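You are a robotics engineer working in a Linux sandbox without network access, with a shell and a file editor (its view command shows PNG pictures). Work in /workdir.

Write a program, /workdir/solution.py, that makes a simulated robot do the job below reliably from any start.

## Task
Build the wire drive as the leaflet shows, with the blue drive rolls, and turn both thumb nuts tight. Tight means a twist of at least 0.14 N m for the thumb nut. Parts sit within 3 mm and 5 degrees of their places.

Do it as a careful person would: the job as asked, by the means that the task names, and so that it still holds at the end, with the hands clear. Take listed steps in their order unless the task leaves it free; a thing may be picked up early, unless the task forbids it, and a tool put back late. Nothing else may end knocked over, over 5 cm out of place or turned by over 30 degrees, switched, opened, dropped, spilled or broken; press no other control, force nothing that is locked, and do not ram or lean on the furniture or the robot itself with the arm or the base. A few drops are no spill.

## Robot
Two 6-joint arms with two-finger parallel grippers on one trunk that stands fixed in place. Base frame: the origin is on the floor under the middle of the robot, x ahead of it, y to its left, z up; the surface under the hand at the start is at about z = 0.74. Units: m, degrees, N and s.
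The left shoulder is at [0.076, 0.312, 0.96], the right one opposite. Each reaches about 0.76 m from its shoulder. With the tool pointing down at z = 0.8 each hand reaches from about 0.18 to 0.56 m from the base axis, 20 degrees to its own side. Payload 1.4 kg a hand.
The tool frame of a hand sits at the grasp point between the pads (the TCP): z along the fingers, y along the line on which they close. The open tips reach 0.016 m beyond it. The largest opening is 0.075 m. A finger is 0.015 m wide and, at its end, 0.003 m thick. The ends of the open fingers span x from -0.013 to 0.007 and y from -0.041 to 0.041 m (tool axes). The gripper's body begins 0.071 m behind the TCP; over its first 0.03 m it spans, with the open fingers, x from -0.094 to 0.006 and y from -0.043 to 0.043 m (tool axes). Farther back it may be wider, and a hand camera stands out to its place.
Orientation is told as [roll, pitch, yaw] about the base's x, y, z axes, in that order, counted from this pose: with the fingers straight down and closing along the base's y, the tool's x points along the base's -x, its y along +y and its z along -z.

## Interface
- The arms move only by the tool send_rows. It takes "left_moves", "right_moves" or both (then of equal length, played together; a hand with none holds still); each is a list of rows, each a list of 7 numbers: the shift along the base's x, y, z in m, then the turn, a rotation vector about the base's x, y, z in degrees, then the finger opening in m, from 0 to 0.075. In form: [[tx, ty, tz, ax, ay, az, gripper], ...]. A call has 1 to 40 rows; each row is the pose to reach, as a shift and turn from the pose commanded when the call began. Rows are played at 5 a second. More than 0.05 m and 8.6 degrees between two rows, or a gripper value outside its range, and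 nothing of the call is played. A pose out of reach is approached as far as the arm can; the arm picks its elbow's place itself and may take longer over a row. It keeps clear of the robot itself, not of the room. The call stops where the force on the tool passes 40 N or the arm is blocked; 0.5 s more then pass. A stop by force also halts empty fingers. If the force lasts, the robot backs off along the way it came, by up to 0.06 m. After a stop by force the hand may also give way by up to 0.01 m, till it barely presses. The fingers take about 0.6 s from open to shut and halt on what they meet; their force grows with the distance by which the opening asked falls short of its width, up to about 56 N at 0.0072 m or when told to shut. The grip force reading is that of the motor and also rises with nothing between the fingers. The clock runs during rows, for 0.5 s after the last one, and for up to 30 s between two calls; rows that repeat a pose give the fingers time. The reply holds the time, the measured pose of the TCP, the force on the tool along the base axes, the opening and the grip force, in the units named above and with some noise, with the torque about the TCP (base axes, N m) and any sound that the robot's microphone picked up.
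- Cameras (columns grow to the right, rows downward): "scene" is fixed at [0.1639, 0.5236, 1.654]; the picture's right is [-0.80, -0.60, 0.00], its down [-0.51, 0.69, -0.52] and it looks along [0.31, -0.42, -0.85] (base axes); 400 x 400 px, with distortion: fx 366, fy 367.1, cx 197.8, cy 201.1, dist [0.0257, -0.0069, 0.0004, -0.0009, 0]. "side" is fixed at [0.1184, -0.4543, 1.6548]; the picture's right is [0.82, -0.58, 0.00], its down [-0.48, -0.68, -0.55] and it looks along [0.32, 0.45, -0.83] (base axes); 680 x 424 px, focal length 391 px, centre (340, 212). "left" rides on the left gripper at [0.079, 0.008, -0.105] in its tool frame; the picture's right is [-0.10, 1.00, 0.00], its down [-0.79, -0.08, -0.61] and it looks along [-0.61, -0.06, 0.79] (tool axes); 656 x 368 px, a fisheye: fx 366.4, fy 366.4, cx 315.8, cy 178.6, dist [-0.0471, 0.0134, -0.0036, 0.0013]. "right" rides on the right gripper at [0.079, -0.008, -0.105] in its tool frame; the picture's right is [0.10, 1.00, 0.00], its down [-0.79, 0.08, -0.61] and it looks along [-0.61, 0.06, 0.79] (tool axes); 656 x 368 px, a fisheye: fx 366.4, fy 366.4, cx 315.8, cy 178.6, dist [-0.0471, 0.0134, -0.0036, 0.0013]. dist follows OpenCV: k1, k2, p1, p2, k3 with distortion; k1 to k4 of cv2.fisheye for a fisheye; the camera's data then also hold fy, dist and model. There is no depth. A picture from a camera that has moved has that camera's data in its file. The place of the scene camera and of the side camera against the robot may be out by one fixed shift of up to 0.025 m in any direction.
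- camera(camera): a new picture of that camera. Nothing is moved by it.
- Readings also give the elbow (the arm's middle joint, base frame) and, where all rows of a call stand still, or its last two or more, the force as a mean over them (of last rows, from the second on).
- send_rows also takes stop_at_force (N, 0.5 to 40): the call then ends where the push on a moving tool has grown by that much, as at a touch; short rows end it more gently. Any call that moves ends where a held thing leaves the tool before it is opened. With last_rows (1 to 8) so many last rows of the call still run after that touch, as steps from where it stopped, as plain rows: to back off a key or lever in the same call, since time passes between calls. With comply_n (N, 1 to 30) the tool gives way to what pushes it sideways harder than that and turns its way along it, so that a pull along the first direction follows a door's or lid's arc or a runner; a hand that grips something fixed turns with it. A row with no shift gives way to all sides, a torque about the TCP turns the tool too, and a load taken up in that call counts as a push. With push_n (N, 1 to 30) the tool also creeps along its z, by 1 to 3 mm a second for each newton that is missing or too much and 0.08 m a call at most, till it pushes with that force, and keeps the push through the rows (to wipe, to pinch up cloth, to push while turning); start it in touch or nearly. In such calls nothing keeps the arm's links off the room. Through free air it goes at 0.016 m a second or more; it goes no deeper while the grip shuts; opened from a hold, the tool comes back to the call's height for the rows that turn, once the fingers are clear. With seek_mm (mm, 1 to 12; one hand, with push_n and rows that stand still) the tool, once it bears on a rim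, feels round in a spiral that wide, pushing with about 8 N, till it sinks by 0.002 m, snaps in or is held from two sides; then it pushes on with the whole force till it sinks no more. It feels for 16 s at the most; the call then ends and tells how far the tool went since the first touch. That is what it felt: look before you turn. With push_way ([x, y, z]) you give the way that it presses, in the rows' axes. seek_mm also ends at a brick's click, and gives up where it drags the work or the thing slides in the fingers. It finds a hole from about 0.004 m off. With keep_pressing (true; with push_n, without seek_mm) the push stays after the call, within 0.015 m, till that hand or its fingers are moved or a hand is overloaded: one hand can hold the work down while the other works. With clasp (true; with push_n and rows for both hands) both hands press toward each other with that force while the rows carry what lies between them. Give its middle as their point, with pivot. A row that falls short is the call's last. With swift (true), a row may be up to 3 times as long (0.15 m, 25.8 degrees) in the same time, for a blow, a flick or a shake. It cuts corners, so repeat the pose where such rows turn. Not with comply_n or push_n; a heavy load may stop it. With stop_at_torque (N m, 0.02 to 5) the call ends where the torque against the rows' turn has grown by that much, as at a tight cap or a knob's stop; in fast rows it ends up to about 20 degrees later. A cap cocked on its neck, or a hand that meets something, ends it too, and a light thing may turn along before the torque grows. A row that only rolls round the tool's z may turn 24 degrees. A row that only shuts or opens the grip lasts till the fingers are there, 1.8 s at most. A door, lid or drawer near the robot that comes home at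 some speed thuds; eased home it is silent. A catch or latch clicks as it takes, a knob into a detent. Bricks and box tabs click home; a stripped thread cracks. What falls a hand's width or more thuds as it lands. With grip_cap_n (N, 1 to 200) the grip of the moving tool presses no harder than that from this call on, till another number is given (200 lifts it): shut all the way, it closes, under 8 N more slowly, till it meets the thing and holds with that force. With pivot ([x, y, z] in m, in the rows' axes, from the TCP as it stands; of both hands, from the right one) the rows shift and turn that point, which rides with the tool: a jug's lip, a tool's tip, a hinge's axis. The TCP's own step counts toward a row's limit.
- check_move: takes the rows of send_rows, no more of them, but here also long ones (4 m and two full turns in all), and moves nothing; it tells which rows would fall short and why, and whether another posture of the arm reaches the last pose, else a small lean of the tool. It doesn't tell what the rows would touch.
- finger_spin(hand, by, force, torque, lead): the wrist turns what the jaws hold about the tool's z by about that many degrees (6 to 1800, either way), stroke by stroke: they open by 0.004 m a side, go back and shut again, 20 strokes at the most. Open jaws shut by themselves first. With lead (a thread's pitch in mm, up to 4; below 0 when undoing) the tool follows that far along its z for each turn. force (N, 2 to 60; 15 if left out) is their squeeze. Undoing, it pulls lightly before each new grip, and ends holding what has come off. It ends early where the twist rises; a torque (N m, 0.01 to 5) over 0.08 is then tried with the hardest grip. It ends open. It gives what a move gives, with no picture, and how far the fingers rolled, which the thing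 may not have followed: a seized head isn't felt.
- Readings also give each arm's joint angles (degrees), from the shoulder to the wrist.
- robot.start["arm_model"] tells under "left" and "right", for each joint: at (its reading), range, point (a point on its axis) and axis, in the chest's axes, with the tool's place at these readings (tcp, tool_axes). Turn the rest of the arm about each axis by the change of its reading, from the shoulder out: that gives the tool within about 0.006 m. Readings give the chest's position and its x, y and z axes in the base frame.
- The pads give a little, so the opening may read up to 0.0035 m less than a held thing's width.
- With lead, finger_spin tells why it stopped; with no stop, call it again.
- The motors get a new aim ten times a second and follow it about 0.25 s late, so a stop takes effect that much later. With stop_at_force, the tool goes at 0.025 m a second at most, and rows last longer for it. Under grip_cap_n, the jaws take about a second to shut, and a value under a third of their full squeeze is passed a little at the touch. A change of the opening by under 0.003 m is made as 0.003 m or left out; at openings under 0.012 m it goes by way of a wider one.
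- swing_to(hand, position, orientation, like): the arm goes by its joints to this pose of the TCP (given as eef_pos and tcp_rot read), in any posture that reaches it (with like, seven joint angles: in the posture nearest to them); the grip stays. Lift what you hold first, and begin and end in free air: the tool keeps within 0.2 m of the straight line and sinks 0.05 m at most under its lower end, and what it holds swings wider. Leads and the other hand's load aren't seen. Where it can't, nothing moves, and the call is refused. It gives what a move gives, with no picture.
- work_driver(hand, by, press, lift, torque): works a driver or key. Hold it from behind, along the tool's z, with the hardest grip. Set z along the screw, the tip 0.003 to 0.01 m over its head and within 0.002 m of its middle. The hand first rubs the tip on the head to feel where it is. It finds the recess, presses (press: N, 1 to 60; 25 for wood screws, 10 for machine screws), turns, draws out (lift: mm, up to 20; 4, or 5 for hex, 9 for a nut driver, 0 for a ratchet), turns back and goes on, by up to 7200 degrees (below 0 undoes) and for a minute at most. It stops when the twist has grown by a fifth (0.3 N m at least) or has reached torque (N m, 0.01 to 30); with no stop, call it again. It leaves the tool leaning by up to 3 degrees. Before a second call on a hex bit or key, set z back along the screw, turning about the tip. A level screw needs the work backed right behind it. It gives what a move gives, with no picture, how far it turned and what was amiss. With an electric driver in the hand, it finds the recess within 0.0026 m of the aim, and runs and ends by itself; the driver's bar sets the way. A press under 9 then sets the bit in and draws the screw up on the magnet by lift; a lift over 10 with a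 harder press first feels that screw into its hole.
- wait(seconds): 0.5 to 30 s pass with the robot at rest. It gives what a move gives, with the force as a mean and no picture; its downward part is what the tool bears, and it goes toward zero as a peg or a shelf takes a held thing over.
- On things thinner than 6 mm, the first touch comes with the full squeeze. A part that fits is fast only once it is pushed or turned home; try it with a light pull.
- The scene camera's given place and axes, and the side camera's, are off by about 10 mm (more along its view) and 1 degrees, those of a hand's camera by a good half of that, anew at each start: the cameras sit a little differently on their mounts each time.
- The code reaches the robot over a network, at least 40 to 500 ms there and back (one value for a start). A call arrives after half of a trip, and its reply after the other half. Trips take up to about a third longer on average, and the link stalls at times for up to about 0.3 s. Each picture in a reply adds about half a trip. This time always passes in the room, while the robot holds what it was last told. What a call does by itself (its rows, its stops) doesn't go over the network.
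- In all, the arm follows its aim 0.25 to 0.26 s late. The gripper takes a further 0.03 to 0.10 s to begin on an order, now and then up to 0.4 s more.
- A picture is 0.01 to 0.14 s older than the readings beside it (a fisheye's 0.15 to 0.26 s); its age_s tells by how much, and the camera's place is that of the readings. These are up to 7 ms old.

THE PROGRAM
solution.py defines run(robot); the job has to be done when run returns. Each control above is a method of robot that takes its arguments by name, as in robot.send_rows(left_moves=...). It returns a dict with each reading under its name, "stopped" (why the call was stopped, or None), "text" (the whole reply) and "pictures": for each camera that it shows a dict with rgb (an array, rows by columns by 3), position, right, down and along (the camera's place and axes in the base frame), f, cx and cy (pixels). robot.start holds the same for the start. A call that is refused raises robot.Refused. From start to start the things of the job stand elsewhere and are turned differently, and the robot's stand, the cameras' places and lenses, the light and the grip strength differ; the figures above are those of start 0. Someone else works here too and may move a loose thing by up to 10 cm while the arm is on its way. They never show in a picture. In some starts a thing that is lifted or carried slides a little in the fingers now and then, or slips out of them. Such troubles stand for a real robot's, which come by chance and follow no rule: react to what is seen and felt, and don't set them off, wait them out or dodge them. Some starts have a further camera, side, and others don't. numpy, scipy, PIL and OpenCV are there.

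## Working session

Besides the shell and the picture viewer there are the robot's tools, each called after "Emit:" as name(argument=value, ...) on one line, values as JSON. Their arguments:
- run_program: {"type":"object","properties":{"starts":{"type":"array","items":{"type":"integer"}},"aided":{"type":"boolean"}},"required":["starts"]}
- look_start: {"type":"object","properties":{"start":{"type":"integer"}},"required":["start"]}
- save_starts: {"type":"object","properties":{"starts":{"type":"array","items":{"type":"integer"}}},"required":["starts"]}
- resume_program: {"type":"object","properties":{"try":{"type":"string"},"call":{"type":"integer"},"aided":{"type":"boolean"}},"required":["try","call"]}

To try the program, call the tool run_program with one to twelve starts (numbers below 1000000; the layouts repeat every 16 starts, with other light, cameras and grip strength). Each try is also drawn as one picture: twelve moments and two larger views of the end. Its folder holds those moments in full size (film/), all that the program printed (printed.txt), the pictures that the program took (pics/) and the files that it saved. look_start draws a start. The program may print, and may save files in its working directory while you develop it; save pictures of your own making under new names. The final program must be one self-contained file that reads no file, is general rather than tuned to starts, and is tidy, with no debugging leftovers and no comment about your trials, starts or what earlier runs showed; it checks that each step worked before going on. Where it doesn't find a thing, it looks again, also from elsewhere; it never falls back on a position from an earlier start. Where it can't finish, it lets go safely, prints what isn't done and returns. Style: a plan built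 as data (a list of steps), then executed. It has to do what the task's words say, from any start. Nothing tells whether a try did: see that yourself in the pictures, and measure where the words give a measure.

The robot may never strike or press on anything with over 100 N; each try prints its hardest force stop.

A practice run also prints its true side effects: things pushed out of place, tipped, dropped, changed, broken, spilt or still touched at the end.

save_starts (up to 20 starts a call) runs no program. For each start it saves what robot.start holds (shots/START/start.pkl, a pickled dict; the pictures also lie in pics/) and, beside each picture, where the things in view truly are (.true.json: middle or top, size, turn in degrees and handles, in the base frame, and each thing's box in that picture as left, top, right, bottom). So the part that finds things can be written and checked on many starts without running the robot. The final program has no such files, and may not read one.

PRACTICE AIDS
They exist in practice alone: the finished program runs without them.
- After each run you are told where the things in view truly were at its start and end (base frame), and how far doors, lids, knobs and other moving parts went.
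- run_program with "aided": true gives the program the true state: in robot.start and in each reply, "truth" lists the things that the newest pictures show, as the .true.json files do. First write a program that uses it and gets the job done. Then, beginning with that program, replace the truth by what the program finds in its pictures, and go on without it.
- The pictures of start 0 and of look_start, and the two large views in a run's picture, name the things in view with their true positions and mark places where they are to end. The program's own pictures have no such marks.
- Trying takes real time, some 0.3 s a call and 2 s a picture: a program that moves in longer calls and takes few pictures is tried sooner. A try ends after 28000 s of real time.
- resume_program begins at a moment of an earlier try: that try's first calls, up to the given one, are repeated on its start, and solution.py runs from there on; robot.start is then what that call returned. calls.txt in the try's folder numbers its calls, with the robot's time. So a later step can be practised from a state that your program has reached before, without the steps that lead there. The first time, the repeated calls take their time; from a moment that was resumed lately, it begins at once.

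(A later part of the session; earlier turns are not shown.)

```bash
cd /workdir && cat src/l_job.py
```

```text
# ---------------------------------------------------------------- doing the job

PITCH = 1.25
TRIES = 10
SWEEP = np.r_[-3:4.1:0.7, 3:-4.1:-0.7, -3:3.1:1.5, 1.5]


def zigzag(count, size=1.3):
    return np.r_[size * (-1.0) ** np.arange(count - 4), 0.9, -0.7, 0, 0]


def offset(goal, place):
    """Shifts (mm) and turns (degrees) of the place against the goal."""
    return untwist(inv(goal) @ place) / DEGREES


class Load:
    """A thing in the fingers: held is its pose in the tool as last seen, expected where the pads should have it."""

    def __init__(self, thing, grip, held):
        self.thing, self.grip, self.kind = thing, grip, thing.kind
        closing = math.degrees(math.atan2(-held[1, 0], held[1, 1]))
        self.contact = pose((*self.kind.hold, grip.floor + 3), turn("z", 90 * round(closing / 90) if self.kind.flat else closing))
        now = held @ self.contact
        squared = pose(now[:3, 3] * (1, 0, 1), rot(cross(now[:3, 1], np.array([0, 1.0, 0]))) @ now[:3, :3])
        self.held = self.expected = squared @ inv(self.contact)

    def firmness(self, slack=1.0):
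        """How well the pads fix the thing; slack widens it for sliding and pivoting between them."""
        axes = self.contact[:3, :3].T
        change = np.block([[axes, axes @ cross(self.contact[:3, 3], np.eye(3))], [np.zeros((3, 3)), axes]])
        return change.T @ belief((1.2 * slack, 0.4, 1.2 * slack), (0.6, 0.8 * slack, 0.3 if self.kind.flat else 5)) @ change

    def slides(self):
        """Poses in the tool to which the thing may have slid."""
        moves = [shift(x, 0, z) for x in (-4, 0, 4) for z in (0, -4, -8)] + [turn("y", a) for a in (-20, -10, 10, 20)]
        return [self.held @ self.contact @ move @ inv(self.contact) for move in moves]


class Job:
    """Carries out the steps of the plan; plate is the plate's place as the working hand last saw it."""

    def __init__(self, robot):
        self.bench = Bench([Arm(robot, side, robot.start) for side in ("left", "right")])
        self.scout = Scout(self.bench)
        self.arm, self.plate = self.bench.arms[0], None

    @property
    def load(self):
        return self.arm.load

    # ---- taking and letting go

    def spot(self, view, thing, reach):
        """Takes the thing's place from the picture, searching within reach pixels if it isn't just where it was."""
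        kind, others = thing.kind, self.bench.solids(thing)
        found = fit([view], kind.shape, thing.place, belief((1.5, 1.5, 1), (0.3, 0.3, 2)), others)
        if reach > 20 or found.score < 0.35:
            yaws = np.arange(4) * kind.period / 4 if kind.round and kind.period else (0,)
            wider = search(view, kind.shape, [thing.place @ turn("z", a) for a in yaws], reach, belief((6, 6, 2), (0.3, 0.3, 8)), others)
            found = max(found, wider, key=lambda f: f.gain)
        LOG("spot", view, found, thing, reach)
        if found.score < 0.22:
            thing.lost = True
            raise Trouble("the %s is not where it was seen" % kind.name)
        thing.place = upright(found.place)

    def take(self, way, gap=PICKING_GAP):
        bench, arm, thing, grip, planned = self.bench, way.arm, way.thing, way.grip, way.thing.place

        def grasp(rise=0.0):
            place = pose(thing.place[:3, 3], planned) if thing.kind.round else thing.place
            return arm.drawn_in(shift(z=rise) @ place @ grip.tool)

        self.arm, above = arm, max(thing.kind.height + 16, 36) - grip.floor
        thing.failures.append((arm, grasp()))
        bench.travel(arm, grasp(above), opening=grip.width + gap)
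        view = arm.look()
        if gap == PICKING_GAP:
            self.scout.confirm(view, thing)
        self.spot(view, thing, 30)
        if gap == PICKING_GAP and cost_of(bench, arm, grasp(), grip.width + gap, thing) == math.inf:
            raise Trouble("the %s needs another grip" % thing.kind.name)
        arm.settle(grasp(above - 3), grasp())
        for _ in range(4):
            self.spot(arm.look(), thing, 16)
            miss = offset(grasp(), arm.tool)[:3]
            LOG("at grasp", miss)
            if np.all(np.abs(miss) < (2.0, 2.3, 1.7)):
                break
            if miss[2] < -6:
                arm.settle(arm.drawn_in(shift(z=above - 5) @ arm.aim), grasp(above - 5), grasp(above - 5), grasp())
            else:
                arm.settle(grasp(5), pose(0.5 * (arm.aim - arm.tool)[:3, 3]) @ grasp())
        arm.grip(0, grip_cap_n=200)
        LOG("closed", arm.opening, grip.width)
        if not -4 < arm.opening - grip.width < 2:
            thing.lost = True
            self.let_go(grip.width + gap)
            raise Trouble("the fingers did not get the %s" % thing.kind.name)
        arm.load, thing.failures = Load(thing, grip, inv(arm.tool) @ thing.place), []
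        bench.loose.remove(thing)

    def let_go(self, opening):
        arm, self.arm.load = self.arm, None
        arm.play([arm.tool] * 3)
        arm.grip(opening)
        arm.go(arm.drawn_in(shift(z=15) @ arm.aim), arm.drawn_in(shift(z=38) @ arm.aim), step=8)

    def held_place(self):
        if self.arm.opening < self.load.grip.width - 5:
            raise Trouble("the %s slipped from the fingers" % self.load.kind.name)
        return self.arm.tool @ self.load.held

    def tool_for(self, place, rise=0.0):
        return self.arm.drawn_in(shift(z=rise) @ place @ inv(self.load.held))

    def sight(self):
        """Looks where the held thing sits in the fingers, and where the plate lies from here."""
        self.held_place()
        view, bench, load = self.arm.look(), self.bench, self.load
        shape, others = load.kind.shape, bench.assembly()
        held = fit([view], shape, view.tool @ load.held, load.firmness(), others, view.tool @ load.expected)
        slid = max((fit([view], shape, view.tool @ start, load.firmness(4), others) for start in load.slides()), key=lambda f: f.gain)
        LOG("sight", view, held, slid, self)
        if slid.score > max(1.3 * held.score, 0.3):
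            held, load.expected = slid, inv(view.tool) @ slid.place
        load.held = inv(view.tool) @ held.place
        self.plate = fit([view], PLATE, bench.plate, belief(1.5, 0.3), others[1:] + [(shape, held.place)]).place
        LOG("plate", view, self)
        return view

    def height_over(self, goal):
        """Looks how high the held thing is over this pose on the plate; infinite if it is beside it.

        A picture hardly tells distance, so most of what the thing seems to be too near or too far is taken back.
        """
        eye, place = self.sight().frame[:3, 3], self.held_place()
        way, miss = unit(place[:3, 3] - eye), (place - self.plate @ goal)[:3, 3]
        height = miss[2] - way[2] * (miss[:2] @ way[:2]) / (way[:2] @ way[:2] + 0.3)
        LOG("height", height, miss)
        return height if norm(miss[:2]) < 6 else math.inf

    def lower(self, goal, force, wiggle=0.0):
        """Lowers the held thing to the goal and presses it down."""
        count = math.ceil(max(offset(goal, self.held_place())[2], 5) / 2.5)
        start, end = pose(((self.arm.tool - self.arm.aim)[:3, 3]) * (0, 0, 1)) @ self.arm.aim, self.tool_for(goal)
        tools = [between(start, end, (k + 1) / count) for k in range(count)]
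        tools += [self.tool_for(goal @ turn("z", wiggle * a)) for a in (0, 0) + (0.5, 1, 0.3, -0.3, -1, -0.5) * bool(wiggle) + (0,) * 6]
        self.arm.play(tools, zigzag(len(tools)), presses=np.minimum(np.arange(len(tools)) / 3 + 0.5, force))
        LOG("lower", offset(goal, self.held_place()))

    def set_down(self, place):
        """Stands the held thing on the mat."""
        bench, thing, width = self.bench, self.load.thing, self.load.grip.width
        bench.travel(self.arm, self.tool_for(place, 30))
        self.sight()
        self.arm.settle(self.tool_for(place, 8), step=6)
        self.lower(place, 1.3)
        thing.place = upright(self.held_place())
        thing.place[2, 3] = place[2, 3]
        bench.loose.append(thing)
        self.let_go(width + PICKING_GAP)

    def fetch(self, step):
        """Takes up a part for this step. Returns the pose on the plate in which it is to go on."""
        bench = self.bench
        for relay in (True, False, False):
            way = best_way(bench, [t for t in bench.loose if t.kind is step.kind], bench.plate @ step.seat @ turn("z", step.swing), relay)
            if way is None or way.cost == math.inf:
                break
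            LOG("way", step.label, way)
            self.take(way)
            end = way.end @ turn("z", heading(way.grip.tool @ self.load.held) * step.kind.round)
            if way.final:
                return inv(bench.plate) @ end
            self.set_down(end)
        raise Trouble("no arm can bring the %s" % step.label)

    # ---- putting parts on

    def feel(self, goal, entry, aside):
        """Lands the thing a little short of its pin or pocket and slides it to and fro over it."""
        frame = turn("z", bearing(self.arm, goal[:3, 3]))[:3, :3]

        def tool(out, up, yaw=0.0):
            return self.tool_for(pose(frame @ (out, aside, entry + up)) @ goal @ turn("z", yaw))

        self.arm.settle(tool(SWEEP[0], 4), step=6)
        LOG("felt from", frame.T @ (self.held_place() - goal)[:3, 3])
        tools = [tool(SWEEP[0], up) for up in (2, 0, -1, -1)]
        tools += [tool(out, -1, 2 * math.sin(1.1 * k) * self.load.kind.flat) for k, out in enumerate(SWEEP)] + [tool(0, -1)] * 4
        self.arm.play(tools, zigzag(len(tools)), presses=np.r_[0, 0, 0.5, 1, np.full(len(SWEEP), 1.4), np.full(4, 2.2)])
        LOG("felt to", aside, entry, frame.T @ (self.held_place() - goal)[:3, 3])

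    def landings(self, step, goal):
        """Lands the held thing on its pin or pocket again and again."""
        bench, clear = self.bench, max(step.entry, STUD_TOP - goal[2, 3] if step.kind is BLUE_ROLL else 0)
        bench.travel(self.arm, self.tool_for(bench.plate @ goal, clear + 16))
        self.sight()
        for aside in (0, 0, 1, -1, 0, 2, -2):
            self.arm.settle(self.tool_for(self.plate @ goal, clear + 8), step=6)
            self.sight()
            yield self.feel(self.plate @ goal, step.entry, aside)

    def push_home(self, step, goal):
        """Presses the held thing down to its seat, swings it shut and lets it go."""
        self.lower(self.plate @ goal, 1.6)
        seat = goal if step.kind.round else step.seat @ turn("z", -step.swing / 8)
        if step.swing:
            self.lower(self.plate @ seat, 0.7)
        for force in (2.5, 4.0, 0):
            height = self.height_over(seat)
            if not (force and 1.8 < height < math.inf):
                break
            self.lower(self.plate @ seat, force, 9.0 if step.kind.round else 2.0)
        if height > step.entry - 2.8:
            raise Trouble("the %s did not go down" % step.label)
        self.bench.fitted[step.label] = Thing(step.kind, seat)
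        self.let_go(self.load.grip.width + PLACING_GAP)

    def inspect(self, step, view):
        """Measures the fitted part in the picture. Returns its pose on the plate."""
        bench, thing = self.bench, self.bench.fitted[step.label]
        self.plate = fit([view], PLATE, bench.plate, belief(1.5, 0.3), bench.assembly()[1:]).place
        seat = self.plate @ pose(step.seat[:3, 3], thing.place)
        yaws = np.arange(3) * step.kind.period / 3 if step.kind.round else (0, -8, 8)
        starts = [seat @ turn("z", a) for a in sorted(set(yaws))] + [seat @ shift(z=z) for z in (3.5, 7, 11)]
        found = max((fit([view], step.kind.shape, start, belief((0.7, 0.7, 3), (1, 1, 5)), bench.assembly(self.plate, thing)) for start in starts),
                    key=lambda f: f.score)
        LOG("inspect", view, found, step, self)
        if found.score < 0.22:
            self.unfit(step, seat).lost = True
            raise Trouble("the %s is not on the plate" % step.label)
        return inv(self.plate) @ found.place

    def unfit(self, step, place):
        """Counts a fitted part among the loose ones again."""
        thing = self.bench.fitted.pop(step.label)
        thing.place = upright(place)
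        self.bench.loose.append(thing)
        return thing

    def check(self, step):
        """Looks whether the part sits right, and seats it again if not."""
        for allowed in (2.0, 2.4, 2.8, 2.8):
            place = self.inspect(step, self.arm.look())
            miss = offset(step.seat, place)
            yaw = 0.0 if step.kind.round else miss[5] + step.swing / 6
            if abs(miss[2]) < allowed and abs(yaw) < allowed * (1.0 if step.swing else 1.4):
                self.bench.fitted[step.label].place = step.seat @ turn("z", heading(place))
                return
            thing = self.unfit(step, self.plate @ place)
            options = holds(self.bench, thing, thing.place, PLACING_GAP)
            if not options:
                break
            self.take(Way(*options[0], thing, thing.place), PLACING_GAP + 2)
            self.sight()
            self.push_home(step, step.seat @ turn("z", heading(inv(self.plate) @ self.held_place())))
        raise Trouble("the %s does not sit right" % step.label)

    def fit(self, step):
        if step.label not in self.bench.fitted:
            goal = self.fetch(step)
            if not any(self.height_over(goal) < step.entry - 3 for _ in self.landings(step, goal)):
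                raise Trouble("the %s did not go in" % step.label)
            self.push_home(step, goal)
        self.check(step)

    # ---- the thumb nuts

    def start(self, step):
        """Turns the nut onto its stud till a light pull doesn't lift it off."""
        goal = self.fetch(step) @ turn("z", START_TURN)
        yaws = np.r_[np.linspace(0, -2 * START_TURN, 11), np.full(9, -2 * START_TURN)]
        presses = np.r_[np.full(12, 2.2), 1, 0, -1, -2, np.full(4, -2.8)]
        for _ in self.landings(step, goal):
            self.arm.play([self.tool_for(self.plate @ goal @ turn("z", a), step.entry) for a in yaws], zigzag(len(yaws)), presses=presses)
            if self.height_over(goal) < step.entry + 3:
                self.bench.fitted[step.label] = Thing(NUT, shift(z=step.entry) @ step.seat)
                self.let_go(self.load.grip.width + 9)
                return
        raise Trouble("the thread did not take the %s" % step.label)

    def tighten(self, step):
        if step.label not in self.bench.fitted:
            self.start(step)
        bench, wrench = self.bench, min((Wrench(arm, self.bench.plate @ step.seat) for arm in self.bench.arms), key=lambda w: w.cost)
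        self.arm = wrench.arm
        bench.travel(self.arm, wrench.at(0, 38), opening=wrench.opening)
        height = offset(step.seat, self.inspect(step, self.arm.look()))[2]
        wrench.centre = (self.plate @ step.seat)[:3, 3]
        self.arm.settle(wrench.at(0, 26), wrench.at(0, -1), step=4)
        tight = wrench.run_down(height / PITCH * 360)
        self.let_go(wrench.opening)
        height = offset(step.seat, self.inspect(step, self.arm.look()))[2]
        if not tight or height > 2.2:
            raise Trouble("the %s is not tight yet" % step.label)
        bench.fitted[step.label].place = step.seat

    # ---- the whole job

    def recover(self):
        """After trouble: sets down what the hand holds, or notes that it is gone."""
        bench, arm, load = self.bench, self.arm, self.load
        if load is not None and arm.opening > load.grip.width - 5:
            places = sorted(free_places(bench, load.thing), key=lambda place: effort(arm, self.tool_for(place)) + norm((place - arm.tool)[:2, 3]) / 300)
            for place in places[:30]:
                if cost_of(bench, arm, self.tool_for(place), load.grip.width + PICKING_GAP, None) < math.inf:
                    return self.set_down(place)
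            raise Trouble("there is no room to set down the %s" % load.kind.name)
        if load is not None:
            load.thing.place, load.thing.lost, arm.load = upright(arm.tool @ load.held), True, None
            bench.loose.append(load.thing)

    def carry_out(self, step):
        for _ in range(TRIES):
            try:
                self.recover()
                self.scout.find_lost()
                return getattr(self, step.action)(step)
            except Trouble as trouble:
                print("%s %s: %s" % (step.action, step.label, trouble))
        raise Trouble("gave up after %d tries" % TRIES)

    def withdraw(self):
        """Lets go of whatever is held and takes both hands away."""
        for action in [self.recover] + [functools.partial(self.bench.move, arm, arm.home) for arm in self.bench.arms]:
            try:
                action()
            except Trouble as trouble:
                print("While clearing the hands: %s" % trouble)


class Wrench:
    """Turns a thumb nut stroke by stroke. With the tool tilted like this, the wrist stays over the stud."""

    GRIP = Grip(NUT, 0, 16, NUT.floors[0])

    def __init__(self, arm, seat):
        self.arm, self.centre, self.opening = arm, seat[:3, 3], self.GRIP.width + 9
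        self.facing = bearing(arm, self.centre)
        self.sweep = max((a for a in range(0, 81, 5) if all(strain(arm, self.at(b, 0)) < 0.7 for b in (0, -a, a))), default=0)
        self.cost = effort(arm, self.at(0, 0)) - self.sweep / 10

    def at(self, yaw, height):
        return pose(self.centre + (0, 0, height), turn("z", self.facing + yaw)) @ self.GRIP.tool

    @property
    def yaw(self):
        return heading(self.arm.tool @ inv(self.at(0, 0)))

    def stroke(self, end, size, height, **options):
        yaws = np.linspace(self.yaw, end, math.ceil(abs(end - self.yaw) / size) + 1)[1:]
        return self.arm.play([self.arm.aim] + [self.at(a, height) for a in (*yaws, end, end, end)], (1.5, -1.1, 0), **options)

    def turn_back(self, end):
        self.arm.play([self.arm.tool] * 2)
        if not self.stroke(end, 18, -1, opening=self.opening, swift=True):
            raise Trouble("the open fingers were stopped at the nut")

    def run_down(self, left):
        """Turns the nut on with a light grip, slowly over the last of the degrees left. Tells whether it got tight."""
        while left > -700:
            self.turn_back(self.sweep)
            far = left > 500
            free = self.stroke(-self.sweep, 16 if far else 7.5, -2, opening=0, grip_cap_n=24, stop_at_torque=0.15, swift=far)
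            left -= max(self.sweep - self.yaw, 20)
            LOG("stroke", left, self.yaw, free, self.arm.opening, self.arm.moment, self.arm.tool[:3, 3] - self.at(self.yaw, 0)[:3, 3])
            if (not free or left < -300) and left < 700 and self.pull_tight():
                return True
        return False

    def pull_tight(self):
        """Turns on with the full grip till the wrist lags behind and its torque is well over what is asked."""
        arm, held_up = self.arm, 0
        self.turn_back(min(self.sweep, 30))
        arm.grip(0, grip_cap_n=200)
        for yaw in np.arange(self.yaw - 3, -min(self.sweep, 40), -2.5):
            if not arm.play([self.at(yaw, -2)] * 2) or arm.opening < self.GRIP.width - 4:
                break
            LOG("tight", self.yaw - yaw, arm.moment)
            lag, torque = self.yaw - yaw, arm.moment[2]
            held_up += lag > 3.0 and torque > 0.38
            if held_up == 5 or lag > 3.6 and torque > 0.52:
                return True
        return False


def run(robot):
    job, left = Job(robot), list(PLAN)
    try:
        job.scout.take_stock(robot.start["pictures"])
        while left:
            job.carry_out(left[0])
            LOG("done", left[0], job)
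            left.pop(0)
    except (Trouble, robot.Refused) as trouble:
        print("Stopped: %s" % trouble)
    job.withdraw()
    print("Not done: " + ", ".join("%s %s" % (step.action, step.label) for step in left) if left else "The wire drive is built.")
```

```bash
cd /workdir && cat dev/dbg.py dev/st.py dev/snap.py dev/lib.py
```

```text
from t_way import *
import lib as L, contextlib, traceback
N=[0];CALLS=[0];NOW=[0];T0=time.time();JOB=[None]
def fmt(x): return ('%.2f'%x) if isinstance(x,(float,np.floating)) else str(x)
def d6(a,b): return untwist(inv(a)@b)/DEGREES
def snap(view,items,tag):
    N[0]+=1;cv2.imwrite('s%03d_%s.jpg'%(CALLS[0],tag),draw(view,items,2))
TRUTH=[None];START=[int(os.getcwd().split('start')[-1]) if 'start' in os.getcwd() else 0];PT=[]
def against_truth(J,v):
    if not TRUTH[0]: return ''
    if not PT: PT.append(plate_of(START[0]))
    k=J.load.kind;s=k.shape.skin;c=(s.min(0)+s.max(0))/2
    if k is TENSIONER: c=np.array([0,29.2,12])
    M=PT[0]@inv(J.plate);e=apply(M@v.tool@J.load.held,c)
    ts=[t for t in TRUTH[0] if NAMES.get(t['name']) is k and 'centre' in t]
    if not ts: return 'no truth'
    t=min(ts,key=lambda t:norm(np.array(t['centre'])*1000-e));d=e-np.array(t['centre'])*1000
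    w=unit(e-apply(M,v.frame[:3,3]));side=unit(cross(np.array([0,0,1.]),w))
    return 'ERR los,side,up %s tilt %s'%(np.array([d@w,d@side,d@cross(w,side)]).round(1),t.get('tilt'))
def LOG(tag,*a):
    T='[%d %.0fs]'%(CALLS[0],NOW[0])
    if tag=='spot':
        v,f,th,reach=a;print(T,'spot',th.kind.name,reach,fmt(f.score),d6(th.place,f.place));snap(v,[(th.kind.shape,f.place)],'spot')
    elif tag=='sight':
        v,h,s,J=a;print(T,'sight',fmt(h.score),d6(v.tool@J.load.held,h.place),'slid',fmt(s.score),*(['SLID',d6(v.tool@J.load.held,s.place)] if s.score>max(1.3*h.score,0.3) else []),end=' ')
    elif tag=='plate':
        v,J=a;print('plate',d6(J.bench.plate,J.plate)[:3],against_truth(J,v));snap(v,[(J.load.kind.shape,v.tool@J.load.held)]+J.bench.assembly(J.plate),'sight')
    elif tag=='inspect':
        v,f,st,J=a;print(T,'INSPECT',st.label,fmt(f.score),d6(J.plate@st.seat,f.place));snap(v,[(st.kind.shape,f.place)]+J.bench.assembly(J.plate,J.bench.fitted[st.label]),'check')
    elif tag=='way':
        l,w=a;print(T,'WAY',l,w.thing.place[:2,3].round(),w.arm.side,fmt(w.cost),'tilt',w.grip.tilt,'closing',w.grip.closing,w.grip.floor,'' if w.final else 'RELAY %s'%w.end[:2,3].round())
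    elif tag=='stock':
        B=a[0].bench;print(T,'STOCK',len(a[0].views),'views; plate',B.plate[:3,3],fmt(heading(B.plate)),'leaflet',B.leaflet[:3,3],fmt(heading(B.leaflet)),'bare',len(B.bare),'lost',[t.kind.name for t in B.loose if t.lost],'res',np.array([untwist(s@inv(m.true(ang,m.errors))@B.plate)/DEGREES for m,ang,s,w in B.sights]).std(0))
    elif tag=='done':
        st,J=a;i=PLAN.index(st);print(T,'DONE',i,st.action,st.label,'real %.0f cpu %.0f'%(time.time()-T0,time.process_time()));save(J,i)
    else: print(T,tag,*map(fmt,a))
L.LOG=LOG
class Counting:
    def __init__(s,r): s._r=r
    def __getattr__(s,n):
        x=getattr(s._r,n)
        if n in('start','Refused'): return x
        def f(**k):
            CALLS[0]+=1;o=x(**k);NOW[0]=o.get('time_s',NOW[0]);TRUTH[0]=o.get('truth')
            if o.get('stopped') or any(w in o['text'] for w in ('out of reach','ound','click','thud','crack')): print('   !!',CALLS[0],n,o.get('stopped'),[l for l in o['text'].split('\n') if not l.startswith(('left','right','chest','time','stopped'))])
            return o
        return f
def _named():
    d={n:o for n,o in vars(L).items() if isinstance(o,(Kind,Shape))}
    return d
def save(job,tag):
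    ids={id(o):n for n,o in _named().items()}
    class P(pickle.Pickler):
        def persistent_id(s,o): return 'robot' if isinstance(o,Counting) else ids.get(id(o))
    for a in job.bench.arms: a.reply={k:v for k,v in a.reply.items() if k!='pictures'};a.lens._tensor=a.lens._maps=None
    with open('ck_%s.pkl'%tag,'wb') as f: P(f).dump((job,CALLS[0]))
def load(path,robot):
    nm=_named()
    class U(pickle.Unpickler):
        def persistent_load(s,n): return robot if n=='robot' else nm[n]
    job,CALLS[0]=U(open(path,'rb')).load();return job
def logged(f):
    def run(robot):
        with open('out.txt','w',buffering=1) as o, contextlib.redirect_stdout(o):
            try: f(Counting(robot))
            except Exception: traceback.print_exc(file=o)
    return run
def resume(path,robot,upto=99):
    job=load(path,robot);k=int(path.split('ck_')[-1][:-4])
    try:
        for st in PLAN[k+1:upto]: job.carry_out(st);LOG('done',st,job)
    except Trouble as t: print('Stopped',t)
    job.withdraw()
import re,glob,sys,collections,numpy as np
np.set_printoptions(precision=1,suppress=True,linewidth=200)
def vec(s): return np.array([float(x) for x in re.findall(r'-?\d+\.?\d*|inf',s)])
D=collections.defaultdict(list);G=collections.defaultdict(list);F=collections.defaultdict(list);E=collections.defaultdict(list)
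for f in sorted(sum((glob.glob(f'/workdir/runs/{p}*/out.txt') for p in sys.argv[1:]),[])):
    s=f.split('start')[1].split('/')[0];cur=None;wait=False;tr=[];last=''
    for l in open(f):
        m=re.search(r'WAY (.*?) \[.*\] (left|right) .* tilt (-?\d+)',l)
        if m: lab=m[1];cur=[];D[lab].append((s,m[2][0],m[3],cur));first=True
        if l[0]=='[': last=l.split(']')[0]
        elif not l.startswith('The wire'): tr.append(last+'] '+l.strip()[:130])
        if 'SLID' in l: tr.append(last+'] SLID '+lab+l.split('SLID')[1].split('plate')[0])
        if 'at grasp' in l and first: G[lab].append(vec(l.split('grasp')[1]));first=False
        if 'ERR' in l: err=vec(l.split('up')[1])[:3]
        if 'felt from' in l:
            fr=vec(l.split('from')[1])
            if 'err' in dir() and not cur: E[lab].append(err)
        if 'felt to' in l: v=vec(l.split('to')[1]);wait=True;F[lab].append(np.r_[fr[0]+3,fr[1]-v[0],fr[2]-v[1]-4])
        if '] height' in l and wait:
            wait=False;h=vec(l.split('height')[1])[0]
            cur.append('%s(%.0f,%.0f>%.0f,%.0f)'%('+' if h<(v[1]+3 if v[1]==7.8 else v[1]-3) else '-',fr[0],fr[1],v[2],v[3]))
    print('==',s,last);print(''.join('     '+t+'\n' for t in tr[:25]),end='')
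for k,v in D.items():
    print(k,'grasp',np.mean(G[k],0),np.std(G[k],0),'from',np.mean(F[k],0),np.std(F[k],0),*(('err',np.mean(E[k],0),np.std(E[k],0)) if E[k] else ()));print('    ',' | '.join('%s%s%s %s'%(s,a,t,''.join(c).replace('-0','0')) for s,a,t,c in v if c))
import cv2,glob,sys,numpy as np
run,lo,hi=sys.argv[1],int(sys.argv[2]),int(sys.argv[3]);sc=float(sys.argv[4]) if len(sys.argv)>4 else 0.6
fs=[f for f in sorted(glob.glob(f'/workdir/runs/{run}/s*.jpg')) if lo<=int(f.split('/')[-1][1:].split('_')[0])<=hi]
ims=[]
for f in fs:
    i=cv2.resize(cv2.imread(f),None,fx=sc,fy=sc,interpolation=cv2.INTER_AREA);cv2.putText(i,f.split('/')[-1],(4,16),0,0.55,(255,255,255),2);ims.append(i)
c=max(1,int(1950//ims[0].shape[1]))
while len(ims)%c: ims.append(np.zeros_like(ims[0]))
cv2.imwrite('/workdir/v/a.png',np.vstack([np.hstack(ims[i:i+c]) for i in range(0,len(ims),c)]));print(len(fs))
import glob,os,json,sys,pickle,time
_src=sorted(glob.glob('/workdir/src/*.py'))
for _f in _src: exec(compile(open(_f).read(),_f,'exec'))
np.set_printoptions(precision=2,suppress=True,linewidth=170)
def loadpic(path):
    p=json.load(open(path+'.json'));p['rgb']=cv2.imread(path+'.png')[:,:,::-1].copy();return p
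def loadview(path): return View(loadpic(path))
def draw(view,items,scale=2,crop=None,flip=True,gain=1.0):
    im=cv2.resize(np.clip(view.rgb[:,:,::-1]*float(gain),0,255).astype('uint8'),None,fx=scale,fy=scale,interpolation=cv2.INTER_CUBIC)
    cols=[(0,255,255),(255,0,255),(255,255,0),(0,0,255),(0,255,0)];allp=[]
    for i,(s,T) in enumerate(items):
        _,px,_,_=outline(view,s,T,[x for j,x in enumerate(items) if j!=i]);allp.append(px)
        for u,v in (px+0.5)*scale-0.5: 
            im[int(round(v)),int(round(u))]=cols[i%5]
            if scale>2: im[int(round(v)):int(round(v))+2,int(round(u)):int(round(u))+2]=cols[i%5]
    if crop:
        c=view.project(apply(items[0][1],items[0][0].centre))*scale;w,h=crop[0]*scale,crop[1]*scale
        im=cv2.getRectSubPix(im,(int(w),int(h)),(float(round(c[0]))+0.5,float(round(c[1]))+0.5))
    return im[::-1,::-1].copy() if flip and view.fisheye else im
def mont(path,ims,cols,labels=None):
    ims=[i.copy() for i in ims]
    if labels:
        for i,l in zip(ims,labels): cv2.putText(i,str(l),(3,13),0,0.45,(255,255,255),1)
    h=max(i.shape[0] for i in ims);w=max(i.shape[1] for i in ims)
    ims=[np.pad(i,((0,h-i.shape[0]),(0,w-i.shape[1]),(0,0))) for i in ims]
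    while len(ims)%cols: ims.append(np.zeros_like(ims[0]))
    cv2.imwrite(path,np.vstack([np.hstack(ims[i:i+cols]) for i in range(0,len(ims),cols)]))
def calibrate(make,P,free,obs,sigmas=(1.5,1,1,0.8,0.8),prior=None,poseprior=None):
    """obs: list of [view,place,others]; each has its own 6-dof pose. Fits the free dimension parameters."""
    P=dict(P);P0=dict(P)
    for sigma in sigmas:
        cache={};n=len(free)
        def shapes(v):
            a=getattr(v,'arg',())
            if a not in cache: cache[a]=make(P,*a),[make({**P,k:P[k]+1e-3},*a) for k in free]
            return cache[a]
        H=np.eye(n)/9.0;g=-np.array([P[k]-P0[k] for k in free])/9.0;keep=[]
        for k,w in (prior or {}).items(): i=free.index(k);H[i,i]+=w;g[i]-=w*(P[k]-P0[k])
        for o in obs:
            vs,T,others=o[:3];vs=vs if isinstance(vs,list) else [vs]
            A=np.zeros((6+n,6+n));b=np.zeros(6+n)
            for v in vs:
                S,Sd=shapes(v);pts,px,nr,sc=outline(v,S,T,others)
                if len(pts)<4: continue
                C=inv(v.frame)@T;eye=inv(C)[:3,3];allp,_=S.edges(eye)
                d={tuple(p):i for i,p in enumerate(allp)};idx=[d[tuple(p)] for p in pts]
                off,w=v.candidates(px,nr,math.ceil(2.5*sigma));w=w*np.exp(-off**2/2/sigma**2);tot=w.sum(1);miss=(w*off).sum(1)/(tot+1e-9)
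                tr=tot/(tot+0.15)*np.minimum(sc*S.step,5)/(12*sigma**2);seen=apply(C,pts)
                sl=np.stack([((v.pixels(seen+0.01*C[:3,k])-px)*nr).sum(1) for k in range(3)],1)*100
                cols=[]
                for s in Sd:
                    e=s.edges(eye)[0]
                    cols.append(((e[idx]-pts)*sl).sum(1)*1e3 if len(e)==len(allp) else np.zeros(len(pts)))
                J=np.hstack([sl,cross(pts,sl),np.array(cols).T]);A+=(J.T*tr)@J;b+=J.T@(tr*miss)
            A[:6,:6]+=belief(20,10) if poseprior is None else poseprior
            if len(o)>3: b[:6]-=poseprior@untwist(inv(o[3])@T)
            K=np.linalg.solve(A[:6,:6],np.c_[A[:6,6:],b[:6]]);H+=A[6:,6:]-A[6:,:6]@K[:,:n];g+=b[6:]-A[6:,:6]@K[:,n];keep.append(K)
        d=np.linalg.solve(H,g)
        for k,x in zip(free,d): P[k]+=x
        for o,K in zip(obs,keep): o[1]=o[1]@twist(K[:,n]-K[:,:n]@d)
    print(', '.join(f'{k}={P[k]:.2f}({s:.2f})' for k,s in zip(free,np.sqrt(np.diag(inv(H))))))
    return P
def rpy(e): return turn('z',e[2])@turn('y',e[1])@turn('x',e[0])@DOWN
def toolpose(o,n): return pose(np.array(o[n+'_eef_pos'])*1000,rpy(o[n+'_tcp_rot']))
def startpkl(s): return pickle.load(open(f'/workdir/shots/{s}/start.pkl','rb'))
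def mount_old(pic,tool,opening=75.0):
    """true camera pose in the tool frame"""
    v=View(pic);v.frame=inv(tool)@v.given;S=hand_shape(opening);best=None
    for dz in (-14,-7,0,7,14):
        T=pose(v.frame[:3,2]*dz)
        for sc,a,b in best_slides(v,S,T,(),50,2):
            f=fit([v],S,pose(T[:3,3]+(v.rays(b)-v.rays(a))*110),belief(7,0.35),expected=np.eye(4),sigmas=(4,3,2,1.4,1,0.8))
            if best is None or f.score>best.score: best=f
    return v.frame,inv(best.place)@v.frame,best.score
```

```bash
cd /workdir && python3 dev/st.py 029 030 031 032 033 2>&1 | cut -c1-1500 | tail -32; grep -n -A60 "WAY middle" runs/033_start54/out.txt | grep -v settled | cut -c1-220 | head -60
```

```text
     [845 2053s] fit right tensioner: a tensioner was not found
     [887 2142s] fit right tensioner: a tensioner was not found
     [933 2226s] fit right tensioner: a tensioner was not found
     [975 2312s] fit right tensioner: a tensioner was not found
     [975 2312s] Stopped: gave up after 10 tries
     [975 2312s] Not done: fit right tensioner
small gear grasp [-1.  -0.8 -1.4] [0.9 0.7 0.7] from [-0.3  0.2  0.3] [1.2 0.7 2.2] err [1.6 0.4 0.4] [0.3 0.4 0.1]
     54l16 +(-6,-1>1,0) | 61l16 +(-4,-1>1,0)
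left large gear grasp [-0.7 -0.  -1.1] [0.8 1.  0.5] from [-0.9  0.  -0.7] [0.6 0.7 1.4] err [-0.6  0.5  0.1] [0.4 0.1 0.2]
     54l16 +(-4,0>-2,0) | 61l16 +(-3,0>-2,0)
right large gear grasp [-1.1  0.7 -1.3] [0.8 0.9 0.8] from [-0.8  0.1 -1.5] [1.3 0.5 1.7] err [-0.7  0.4  0. ] [0.6 0.2 0. ]
     54l16 +(-4,0>-2,0) | 61l16 +(-2,0>-2,0)
left blue roll grasp [-0.8 -0.3 -1. ] [0.9 1.3 0.8] from [-0.8 -0.3 -0.8] [1.3 0.7 2. ] err [1.2 0.4 0. ] [0.6 0.2 0.9]
     54l16 +(-3,0>-1,-1) | 61l16 +(-3,0>0,-1)
right blue roll grasp [-1.1  0.6 -1.1] [1.1 1.2 1. ] from [ 0.9 -0.4  0.8] [2.  0.6 2.7] err [ 1.  -2.5  1.9] [0.7 4.1 2.5]
     54r24 +(-1,0>0,-1) | 61r24 -(0,-1>2,-1)-(0,-1>2,-1)-(1,0>2,1)-(0,-1>2,-1)-(1,0>1,0)-(-1,1>2,1)-(1,-2>0,-2) | 61l16 +(-5,0>0,0)
left thumb nut grasp [-0.9  0.2 -0.4] [1.6 1.7 0.9] from [-5.8 -0.5 -0.4] [12.5  0.8  3.9] err [-2.  -2.6  2.1] [0.7 2.6 1.9]
     54l24 +(-3,0>-1,-1) | 61r32 +(-2,0>2,-1)
right thumb nut grasp [-2.3  0.7 -1.4] [2.2 1.9 1.4] from [ 1.4 -0.3  0.7] [1.9 1.2 1.9] err [-0.7 -1.3  1.8] [0.7 1.8 2.3]
     54r24 +(-1,-1>-2,-1) | 61r24 -(-4,0>0,1)-(1,-2>1,-1)-(-3,2>1,1)-(-2,-1>2,-1)-(1,-1>1,-1)-(-2,2>0,1)-(1,-2>1,-2) | 61l16 +(-3,-1>-1,-1)
middle guide grasp [-0.4  0.8 -0.8] [1.3 1.3 1.3] from [ 0.5 -0.2 -0.2] [0.7 0.6 1.6] err [1.2 0.1 0.2] [0.1 0.2 0. ]
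     54l24 -(-3,0>0,0)-(-3,0>0,1)-(-4,1>-2,2)-(-3,-1>-1,-1)-(-2,0>-2,2)-(-2,1>-2,4)+(-2,-1>0,-1) | 61l24 -(-2,0>0,1)-(-2,-1>0,2)-(-2,1>-1,2)-(-2,0>0,0)-(-2,0>-2,1)+(-1,1>-1,3) | 61l24 +(-3,-1>0,0)
inlet guide grasp [-0.9  0.7 -1.8] [1.6 1.7 3.5] from [0.9 0.  1.1] [1.1 0.6 1.5] err [-0.7  0.3  0.2] [0.2 0.1 0. ]
     54l16 +(0,-1>0,1) | 61l16 +(-2,0>-1,1)
left pressure arm grasp [-0.5  1.7 -1.1] [1.8 1.2 1.4] from [-4.4  0.6 -4.8] [3.8 1.9 4.2] err [ 1.2 -0.4  0.5] [0.2 0.2 0.2]
     54l32 +(-4,-1>0,0) | 61l24 +(-3,0>0,1)
right pressure arm grasp [-1.8  1.5 -1.8] [2.5 1.7 2.5] from [-1.9 -0.2 -3.1] [2.2 0.9 0.8] err [ 0.6 -0.4  0.3] [0.2 0.1 0.1]
     54l40 +(-4,-1>0,0) | 61l32 +(0,-1>0,-1)
left tensioner grasp [-1.7  0.3 -1.7] [1.6 1.5 1.7] from [-0.5 -0.4 -1. ] [0.6 0.4 1.2] err [-0.8 -0.1  0.6] [0.2 0.3 0.5]
     54l24 +(-4,0>-1,-1) | 61l24 +(-3,-1>-1,-1)
right tensioner grasp [-0.7  0.8 -0.8] [1.8 1.3 1. ] from [ 1.  -0.7 -0.5] [2.  0.5 1.5] err [-1.1  2.7  2.8] [2.  2.5 2. ]
     54r24 +(0,0>-3,1) | 61r24 -(0,0>1,0)-(0,-1>1,0)-(0,0>2,1)-(-2,-2>2,-2)-(0,-1>2,0)+(-2,1>5,3)
239:[303 741s] WAY middle guide [498. 240.] left 3.31 tilt 24 closing 0 20.0 
240-[305 746s] confirm middle guide 1.00 0.81 [-2. -4.]
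241-[305 746s] spot middle guide 30 0.52 [ 3.64 -1.86 -0.16 -0.45 -0.9   1.26]
243-[307 751s] spot middle guide 16 0.52 [ 1.37 -0.28  0.27 -0.13  0.17  0.44]
244-[307 751s] at grasp [0.72 0.61 1.64]
245-[308 752s] closed 13.30 13.80
246-[310 758s] sight 0.55 [ 0.49 -0.02 -0.67 -0.01 -0.68  0.04] slid 0.57 plate [ 2.47 -1.33  0.04] ERR los,side,up [2.4 0.1 0.2] tilt 1
248-[312 761s] sight 0.55 [-0.8  -0.34  0.67 -0.35  1.3  -0.1 ] slid 0.56 plate [ 1.79 -0.44  0.25] ERR los,side,up [ 1.2 -0.1  0.2] tilt 1
250-[313 765s] felt from [-3.46 -0.27  8.19]
251-[314 773s] felt to 0 6.50 [-0.5  -0.23  3.72]
252-[315 773s] sight 0.60 [-0.    0.3   0.14  0.47 -0.16  0.07] slid 0.60 plate [ 0.97 -0.45  0.2 ] ERR los,side,up [ 1.  -0.2 -0. ] tilt 0
253-[315 773s] height 4.35 [-0.22 -0.76  3.91]
255-[317 776s] sight 0.53 [-0.18 -0.03 -0.04 -0.03  0.18  0.  ] slid 0.55 plate [0.92 0.37 0.29] ERR los,side,up [ 1.2 -0.1  0.9] tilt 0
257-[318 780s] felt from [-3.33  0.34  8.39]
258-[319 788s] felt to 0 6.50 [-0.12  1.14  5.72]
259-[320 788s] sight 0.58 [ 0.4  -0.1  -0.17 -0.23 -0.07  0.  ] slid 0.59 plate [ 1.37 -0.33 -0.07] ERR los,side,up [1.9 0.4 0.6] tilt 0
260-[320 788s] height 5.23 [1.08 1.09 5.9 ]
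262-[322 791s] sight 0.53 [-0.7   0.07  0.38  0.05  0.09 -0.08] slid 0.55 plate [ 1.76 -0.25  0.65] ERR los,side,up [0.9 0.2 0.8] tilt 0
264-[323 794s] felt from [-3.52  0.87  8.32]
265-[324 802s] felt to 1 6.50 [-2.03  1.74  5.56]
266-[325 802s] sight 0.54 [ 0.52  0.04 -0.23  0.2  -0.14  0.07] slid 0.51 plate [ 2.22 -0.67 -0.08] ERR los,side,up [1.5 0.8 0.5] tilt 0
267-[325 802s] height 4.71 [-0.42  2.45  6.07]
269-[327 806s] sight 0.50 [-0.46 -0.03  0.2  -0.08  0.12 -0.04] slid 0.51 plate [ 0.73 -0.01  0.24] ERR los,side,up [0.5 0.2 0.4] tilt 0
271-[328 809s] felt from [-2.77 -0.97  8.5 ]
272-[329 817s] felt to -1 6.50 [-1.2  -0.51  6.03]
273-[330 817s] sight 0.51 [ 0.3   0.09 -0.08  0.19 -0.16  0.05] slid 0.50 plate [ 2.03 -0.51 -0.  ] ERR los,side,up [0.9 0.4 0.2] tilt 0
274-[330 817s] height 5.57 [-0.7   1.15  6.19]
276-[332 821s] sight 0.50 [-0.29 -0.08  0.15 -0.08  0.06 -0.06] slid 0.52 plate [ 0.99 -0.04  0.49] ERR los,side,up [ 0.8  0.4 -0.1] tilt 0
278-[333 825s] felt from [-1.67 -0.3  10.89]
279-[334 833s] felt to 0 6.50 [-1.92  2.1   5.75]
280-[335 833s] sight 0.62 [ 0.78  0.04 -0.38 -0.24 -0.11  0.04] slid 0.62 plate [ 1.46 -0.3  -0.03] ERR los,side,up [ 1.7 -0.   0.4] tilt 0
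281-[335 833s] height 4.51 [-0.29  2.47  5.88]
283-[337 837s] sight 0.54 [-0.77 -0.08  0.29  0.07  0.25 -0.04] slid 0.55 plate [ 1.26 -0.32  0.27] ERR los,side,up [1.1 0.  0.2] tilt 0
285-[338 840s] felt from [-2.21  0.82 11.73]
286-[339 848s] felt to 2 6.50 [-1.92  3.5   5.91]
287-[340 848s] sight 0.64 [ 0.53 -0.04 -0.19 -0.14 -0.18  0.03] slid 0.65 plate [ 1.29 -0.23 -0.01] ERR los,side,up [1.6 0.3 0.5] tilt 0
288-[340 848s] height 4.05 [-0.02  3.48  6.  ]
290-[342 852s] sight 0.54 [-0.45  0.1   0.15  0.13  0.17 -0.01] slid 0.56 plate [ 1.24 -0.07  0.62] ERR los,side,up [0.6 0.  0.3] tilt 0
292-[343 855s] felt from [-2.22 -1.2  10.21]
293-[344 863s] felt to -2 6.50 [-0.37 -0.69  0.96]
294-[345 863s] sight 0.60 [ 0.25 -0.02 -0.    0.07 -0.18  0.03] slid 0.62 plate [ 1.04 -0.61  0.43] ERR los,side,up [ 0.9 -0.1  0.2] tilt 0
295-[345 863s] height 1.64 [-0.14 -0.87  1.15]
296-[346 866s] lower [ 0.05  0.5  -0.13  0.05 -0.08 -0.18]
297-[347 866s] sight 0.63 [ 0.36 -0.01 -0.15 -0.04 -0.08  0.01] slid 0.64 plate [ 0.26  0.06 -0.19] ERR los,side,up [ 1.  -0.1  0.5] tilt 0
298-[347 866s] height 1.01 [-0.17 -1.19  0.34]
299-[351 872s] INSPECT middle guide 0.61 [-0.17 -0.39  0.65 -0.49 -0.33 -0.78]
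```

```bash
cd /workdir && grep -n -A22 "def feel" bak/src_0/l_job.py; grep -h -A400 "WAY middle" runs/029*/out.txt runs/030*/out.txt | awk '/WAY middle/{p=1;print} /DONE 9/{p=0} p&&/felt/{print}' | cut -c1-150 | head -70
```

```text
167:    def feel(self, goal, entry, aside):
168-        """Lands the thing a little short of its pin or pocket and slides it over it. Returns its height over the goal."""
169-        arm = self.arm
170-        frame = turn("z", bearing(arm, goal[:3, 3]))[:3, :3]
171-        arm.settle(self.tool_for(pose(frame @ (-2, aside, entry + 6)) @ goal), step=6)
172-        LOG("felt from", frame.T @ (self.held_place() - goal)[:3, 3])
173-        path = [(-2, z) for z in (4, 2.5, 1, -0.5, -2, -3.5, -5, -6.5)] + [(r, -7) for r in (-1, 0, 1, 0, -1.5, -3, -4.5, -3, -1.5)]
174-        path += [(0, -9)] + [(0, -11)] * 4
175-        wiggle = np.sin(np.arange(len(path)) * 1.1) * np.r_[np.zeros(6), np.full(len(path) - 10, 2.0 * self.load.kind.flat), np.zeros(4)]
176-        arm.play([self.tool_for(pose(frame @ (r, aside, entry + z)) @ goal @ turn("z", a)) for (r, z), a in zip(path, wiggle)], zigzag(len(path)))
177-        LOG("felt to", aside, entry, frame.T @ (self.held_place() - goal)[:3, 3])
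178-        return offset(goal, self.held_place())[2]
179-
180-    def landings(self, step, goal):
181-        """Lands the held thing on its pin or pocket again and again, and yields its height over the goal each time."""
182-        clear = max(step.entry, STUD_TOP - goal[2, 3] if step.kind is BLUE_ROLL else 0)
183-        self.bench.travel(self.arm, self.tool_for(self.bench.plate @ goal, clear + 16), load=self.load)
184-        self.sight()
185-        for aside in (0, 0, 1, -1, 0, 2, -2):
186-            self.arm.go(self.tool_for(self.plate @ goal, clear + 8), step=6)
187-            self.sight()
188-            yield self.feel(self.plate @ goal, step.entry, aside)
189-
[306 690s] WAY middle guide [463. 180.] left 1.78 tilt 24 closing 0 20.0 
[316 711s] felt from [-5.18 -1.66  9.15]
[317 716s] felt to 0 6.50 [ 3.65 -2.05  5.85]
[320 722s] felt from [-3.66 -1.07  7.69]
[321 727s] felt to 0 6.50 [ 0.77 -0.7   0.34]
[289 693s] WAY middle guide [546. 229.] left 1.60 tilt 24 closing 0 20.0 
[303 723s] felt from [-1.72 -0.8  11.42]
[304 728s] felt to 0 6.50 [ 1.09 -0.68 -0.03]
[295 702s] WAY middle guide [456.  71.] right 2.08 tilt 24 closing 180 20.0 
[307 728s] felt from [-2.75 -0.43 10.9 ]
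[308 733s] felt to 0 6.50 [ 0.78 -0.19  0.1 ]
[306 812s] WAY middle guide [525. 226.] left 1.50 tilt 24 closing 0 20.0 
[318 841s] felt from [-2.83 -0.08  8.47]
[319 847s] felt to 0 6.50 [ 1.34 -0.5  -0.4 ]
[314 753s] WAY middle guide [458. 166.] left 1.47 tilt 24 closing 0 20.0 
[325 780s] felt from [-2.19  1.47  6.83]
[326 785s] felt to 0 6.50 [ 0.95  0.5  -0.31]
[299 787s] WAY middle guide [506. 193.] left 1.86 tilt 24 closing 0 20.0 
[309 812s] felt from [-2.86 -0.27 11.03]
[310 817s] felt to 0 6.50 [ 1.12 -0.83 -0.33]
[299 729s] WAY middle guide [496. 238.] left 1.83 tilt 24 closing 0 20.0 
[309 752s] felt from [-2.39  0.32  8.91]
[310 758s] felt to 0 6.50 [ 1.01 -0.46 -0.4 ]
[337 848s] WAY middle guide [525. 190.] left 2.38 tilt 24 closing 0 20.0 
[350 883s] felt from [-1.24 -0.38 11.41]
[351 888s] felt to 0 6.50 [ 1.14 -0.55  0.87]
[298 741s] WAY middle guide [569. 207.] left 1.63 tilt 16 closing 90 20.0 RELAY [380. 109.]
[314 780s] WAY middle guide [381. 109.] left 1.41 tilt 24 closing 0 20.0 
[324 804s] felt from [-2.03  0.27 11.67]
[325 809s] felt to 0 6.50 [ 2.61 -0.04  5.13]
[328 815s] felt from [-2.65 -0.33 10.45]
[329 820s] felt to 0 6.50 [ 1.21 -0.46  0.23]
[405 992s] WAY middle guide [413. 144.] left 1.53 tilt 24 closing 0 20.0 
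[415 1014s] felt from [-2.62  0.79 12.45]
[416 1019s] felt to 0 6.50 [ 0.98  0.12 -1.09]
[289 796s] WAY middle guide [ 504. -270.] right 1.03 tilt 24 closing 180 20.0 
[291 801s] WAY middle guide [ 494. -276.] right 1.26 tilt 16 closing 180 25.0 
[299 820s] WAY middle guide [ 504. -269.] right 1.04 tilt 24 closing 180 20.0 
[301 827s] WAY middle guide [ 494. -276.] right 1.27 tilt 16 closing 180 25.0 
[309 846s] WAY middle guide [ 504. -270.] right 1.04 tilt 24 closing 180 20.0 
[311 852s] WAY middle guide [ 493. -276.] right 1.27 tilt 16 closing 180 25.0 
[319 870s] WAY middle guide [ 505. -269.] right 1.04 tilt 24 closing 180 20.0 
[331 901s] felt from [-2.54  0.42 10.59]
[332 906s] felt to 0 6.50 [ 0.67 -0.11  4.55]
[335 913s] felt from [-2.28 -0.26 11.83]
[336 918s] felt to 0 6.50 [0.83 0.09 3.61]
[339 925s] felt from [-2.6   0.38 11.19]
[340 930s] felt to 1 6.50 [0.78 2.62 3.4 ]
[343 937s] felt from [-2.13 -1.29 11.72]
[344 943s] felt to -1 6.50 [0.35 0.15 4.42]
[347 950s] felt from [-2.94 -0.39 11.45]
[348 955s] felt to 0 6.50 [0.49 0.17 2.76]
[351 962s] felt from [-2.24  1.78 11.81]
[352 967s] felt to 2 6.50 [0.7  1.74 3.31]
[355 974s] felt from [-2.17 -1.57 12.75]
[356 979s] felt to -2 6.50 [ 0.38 -0.5   4.08]
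```

```bash
cd /workdir && python3 dev/snap.py 033_start54 312 320 0.7; ls runs/033_start54 | head -30; ls runs/033_start54/pics | head -5; du -sh runs; df -h /workdir | tail -1
```

```text
4
calls.txt
ck_0.pkl
ck_1.pkl
ck_10.pkl
ck_11.pkl
ck_12.pkl
ck_13.pkl
ck_14.pkl
ck_2.pkl
ck_3.pkl
ck_4.pkl
ck_5.pkl
ck_6.pkl
ck_7.pkl
ck_8.pkl
ck_9.pkl
film
film.png
out.txt
pics
printed.txt
s045_spot.jpg
s047_spot.jpg
s049_spot.jpg
s052_sight.jpg
s054_sight.jpg
s057_sight.jpg
s059_sight.jpg
s063_check.jpg
s065_spot.jpg
000_left.json
000_left.png
000_right.json
000_right.png
000_scene.json
2.2G	runs
/dev/vda        252G  3.8G   78G   5% /
```

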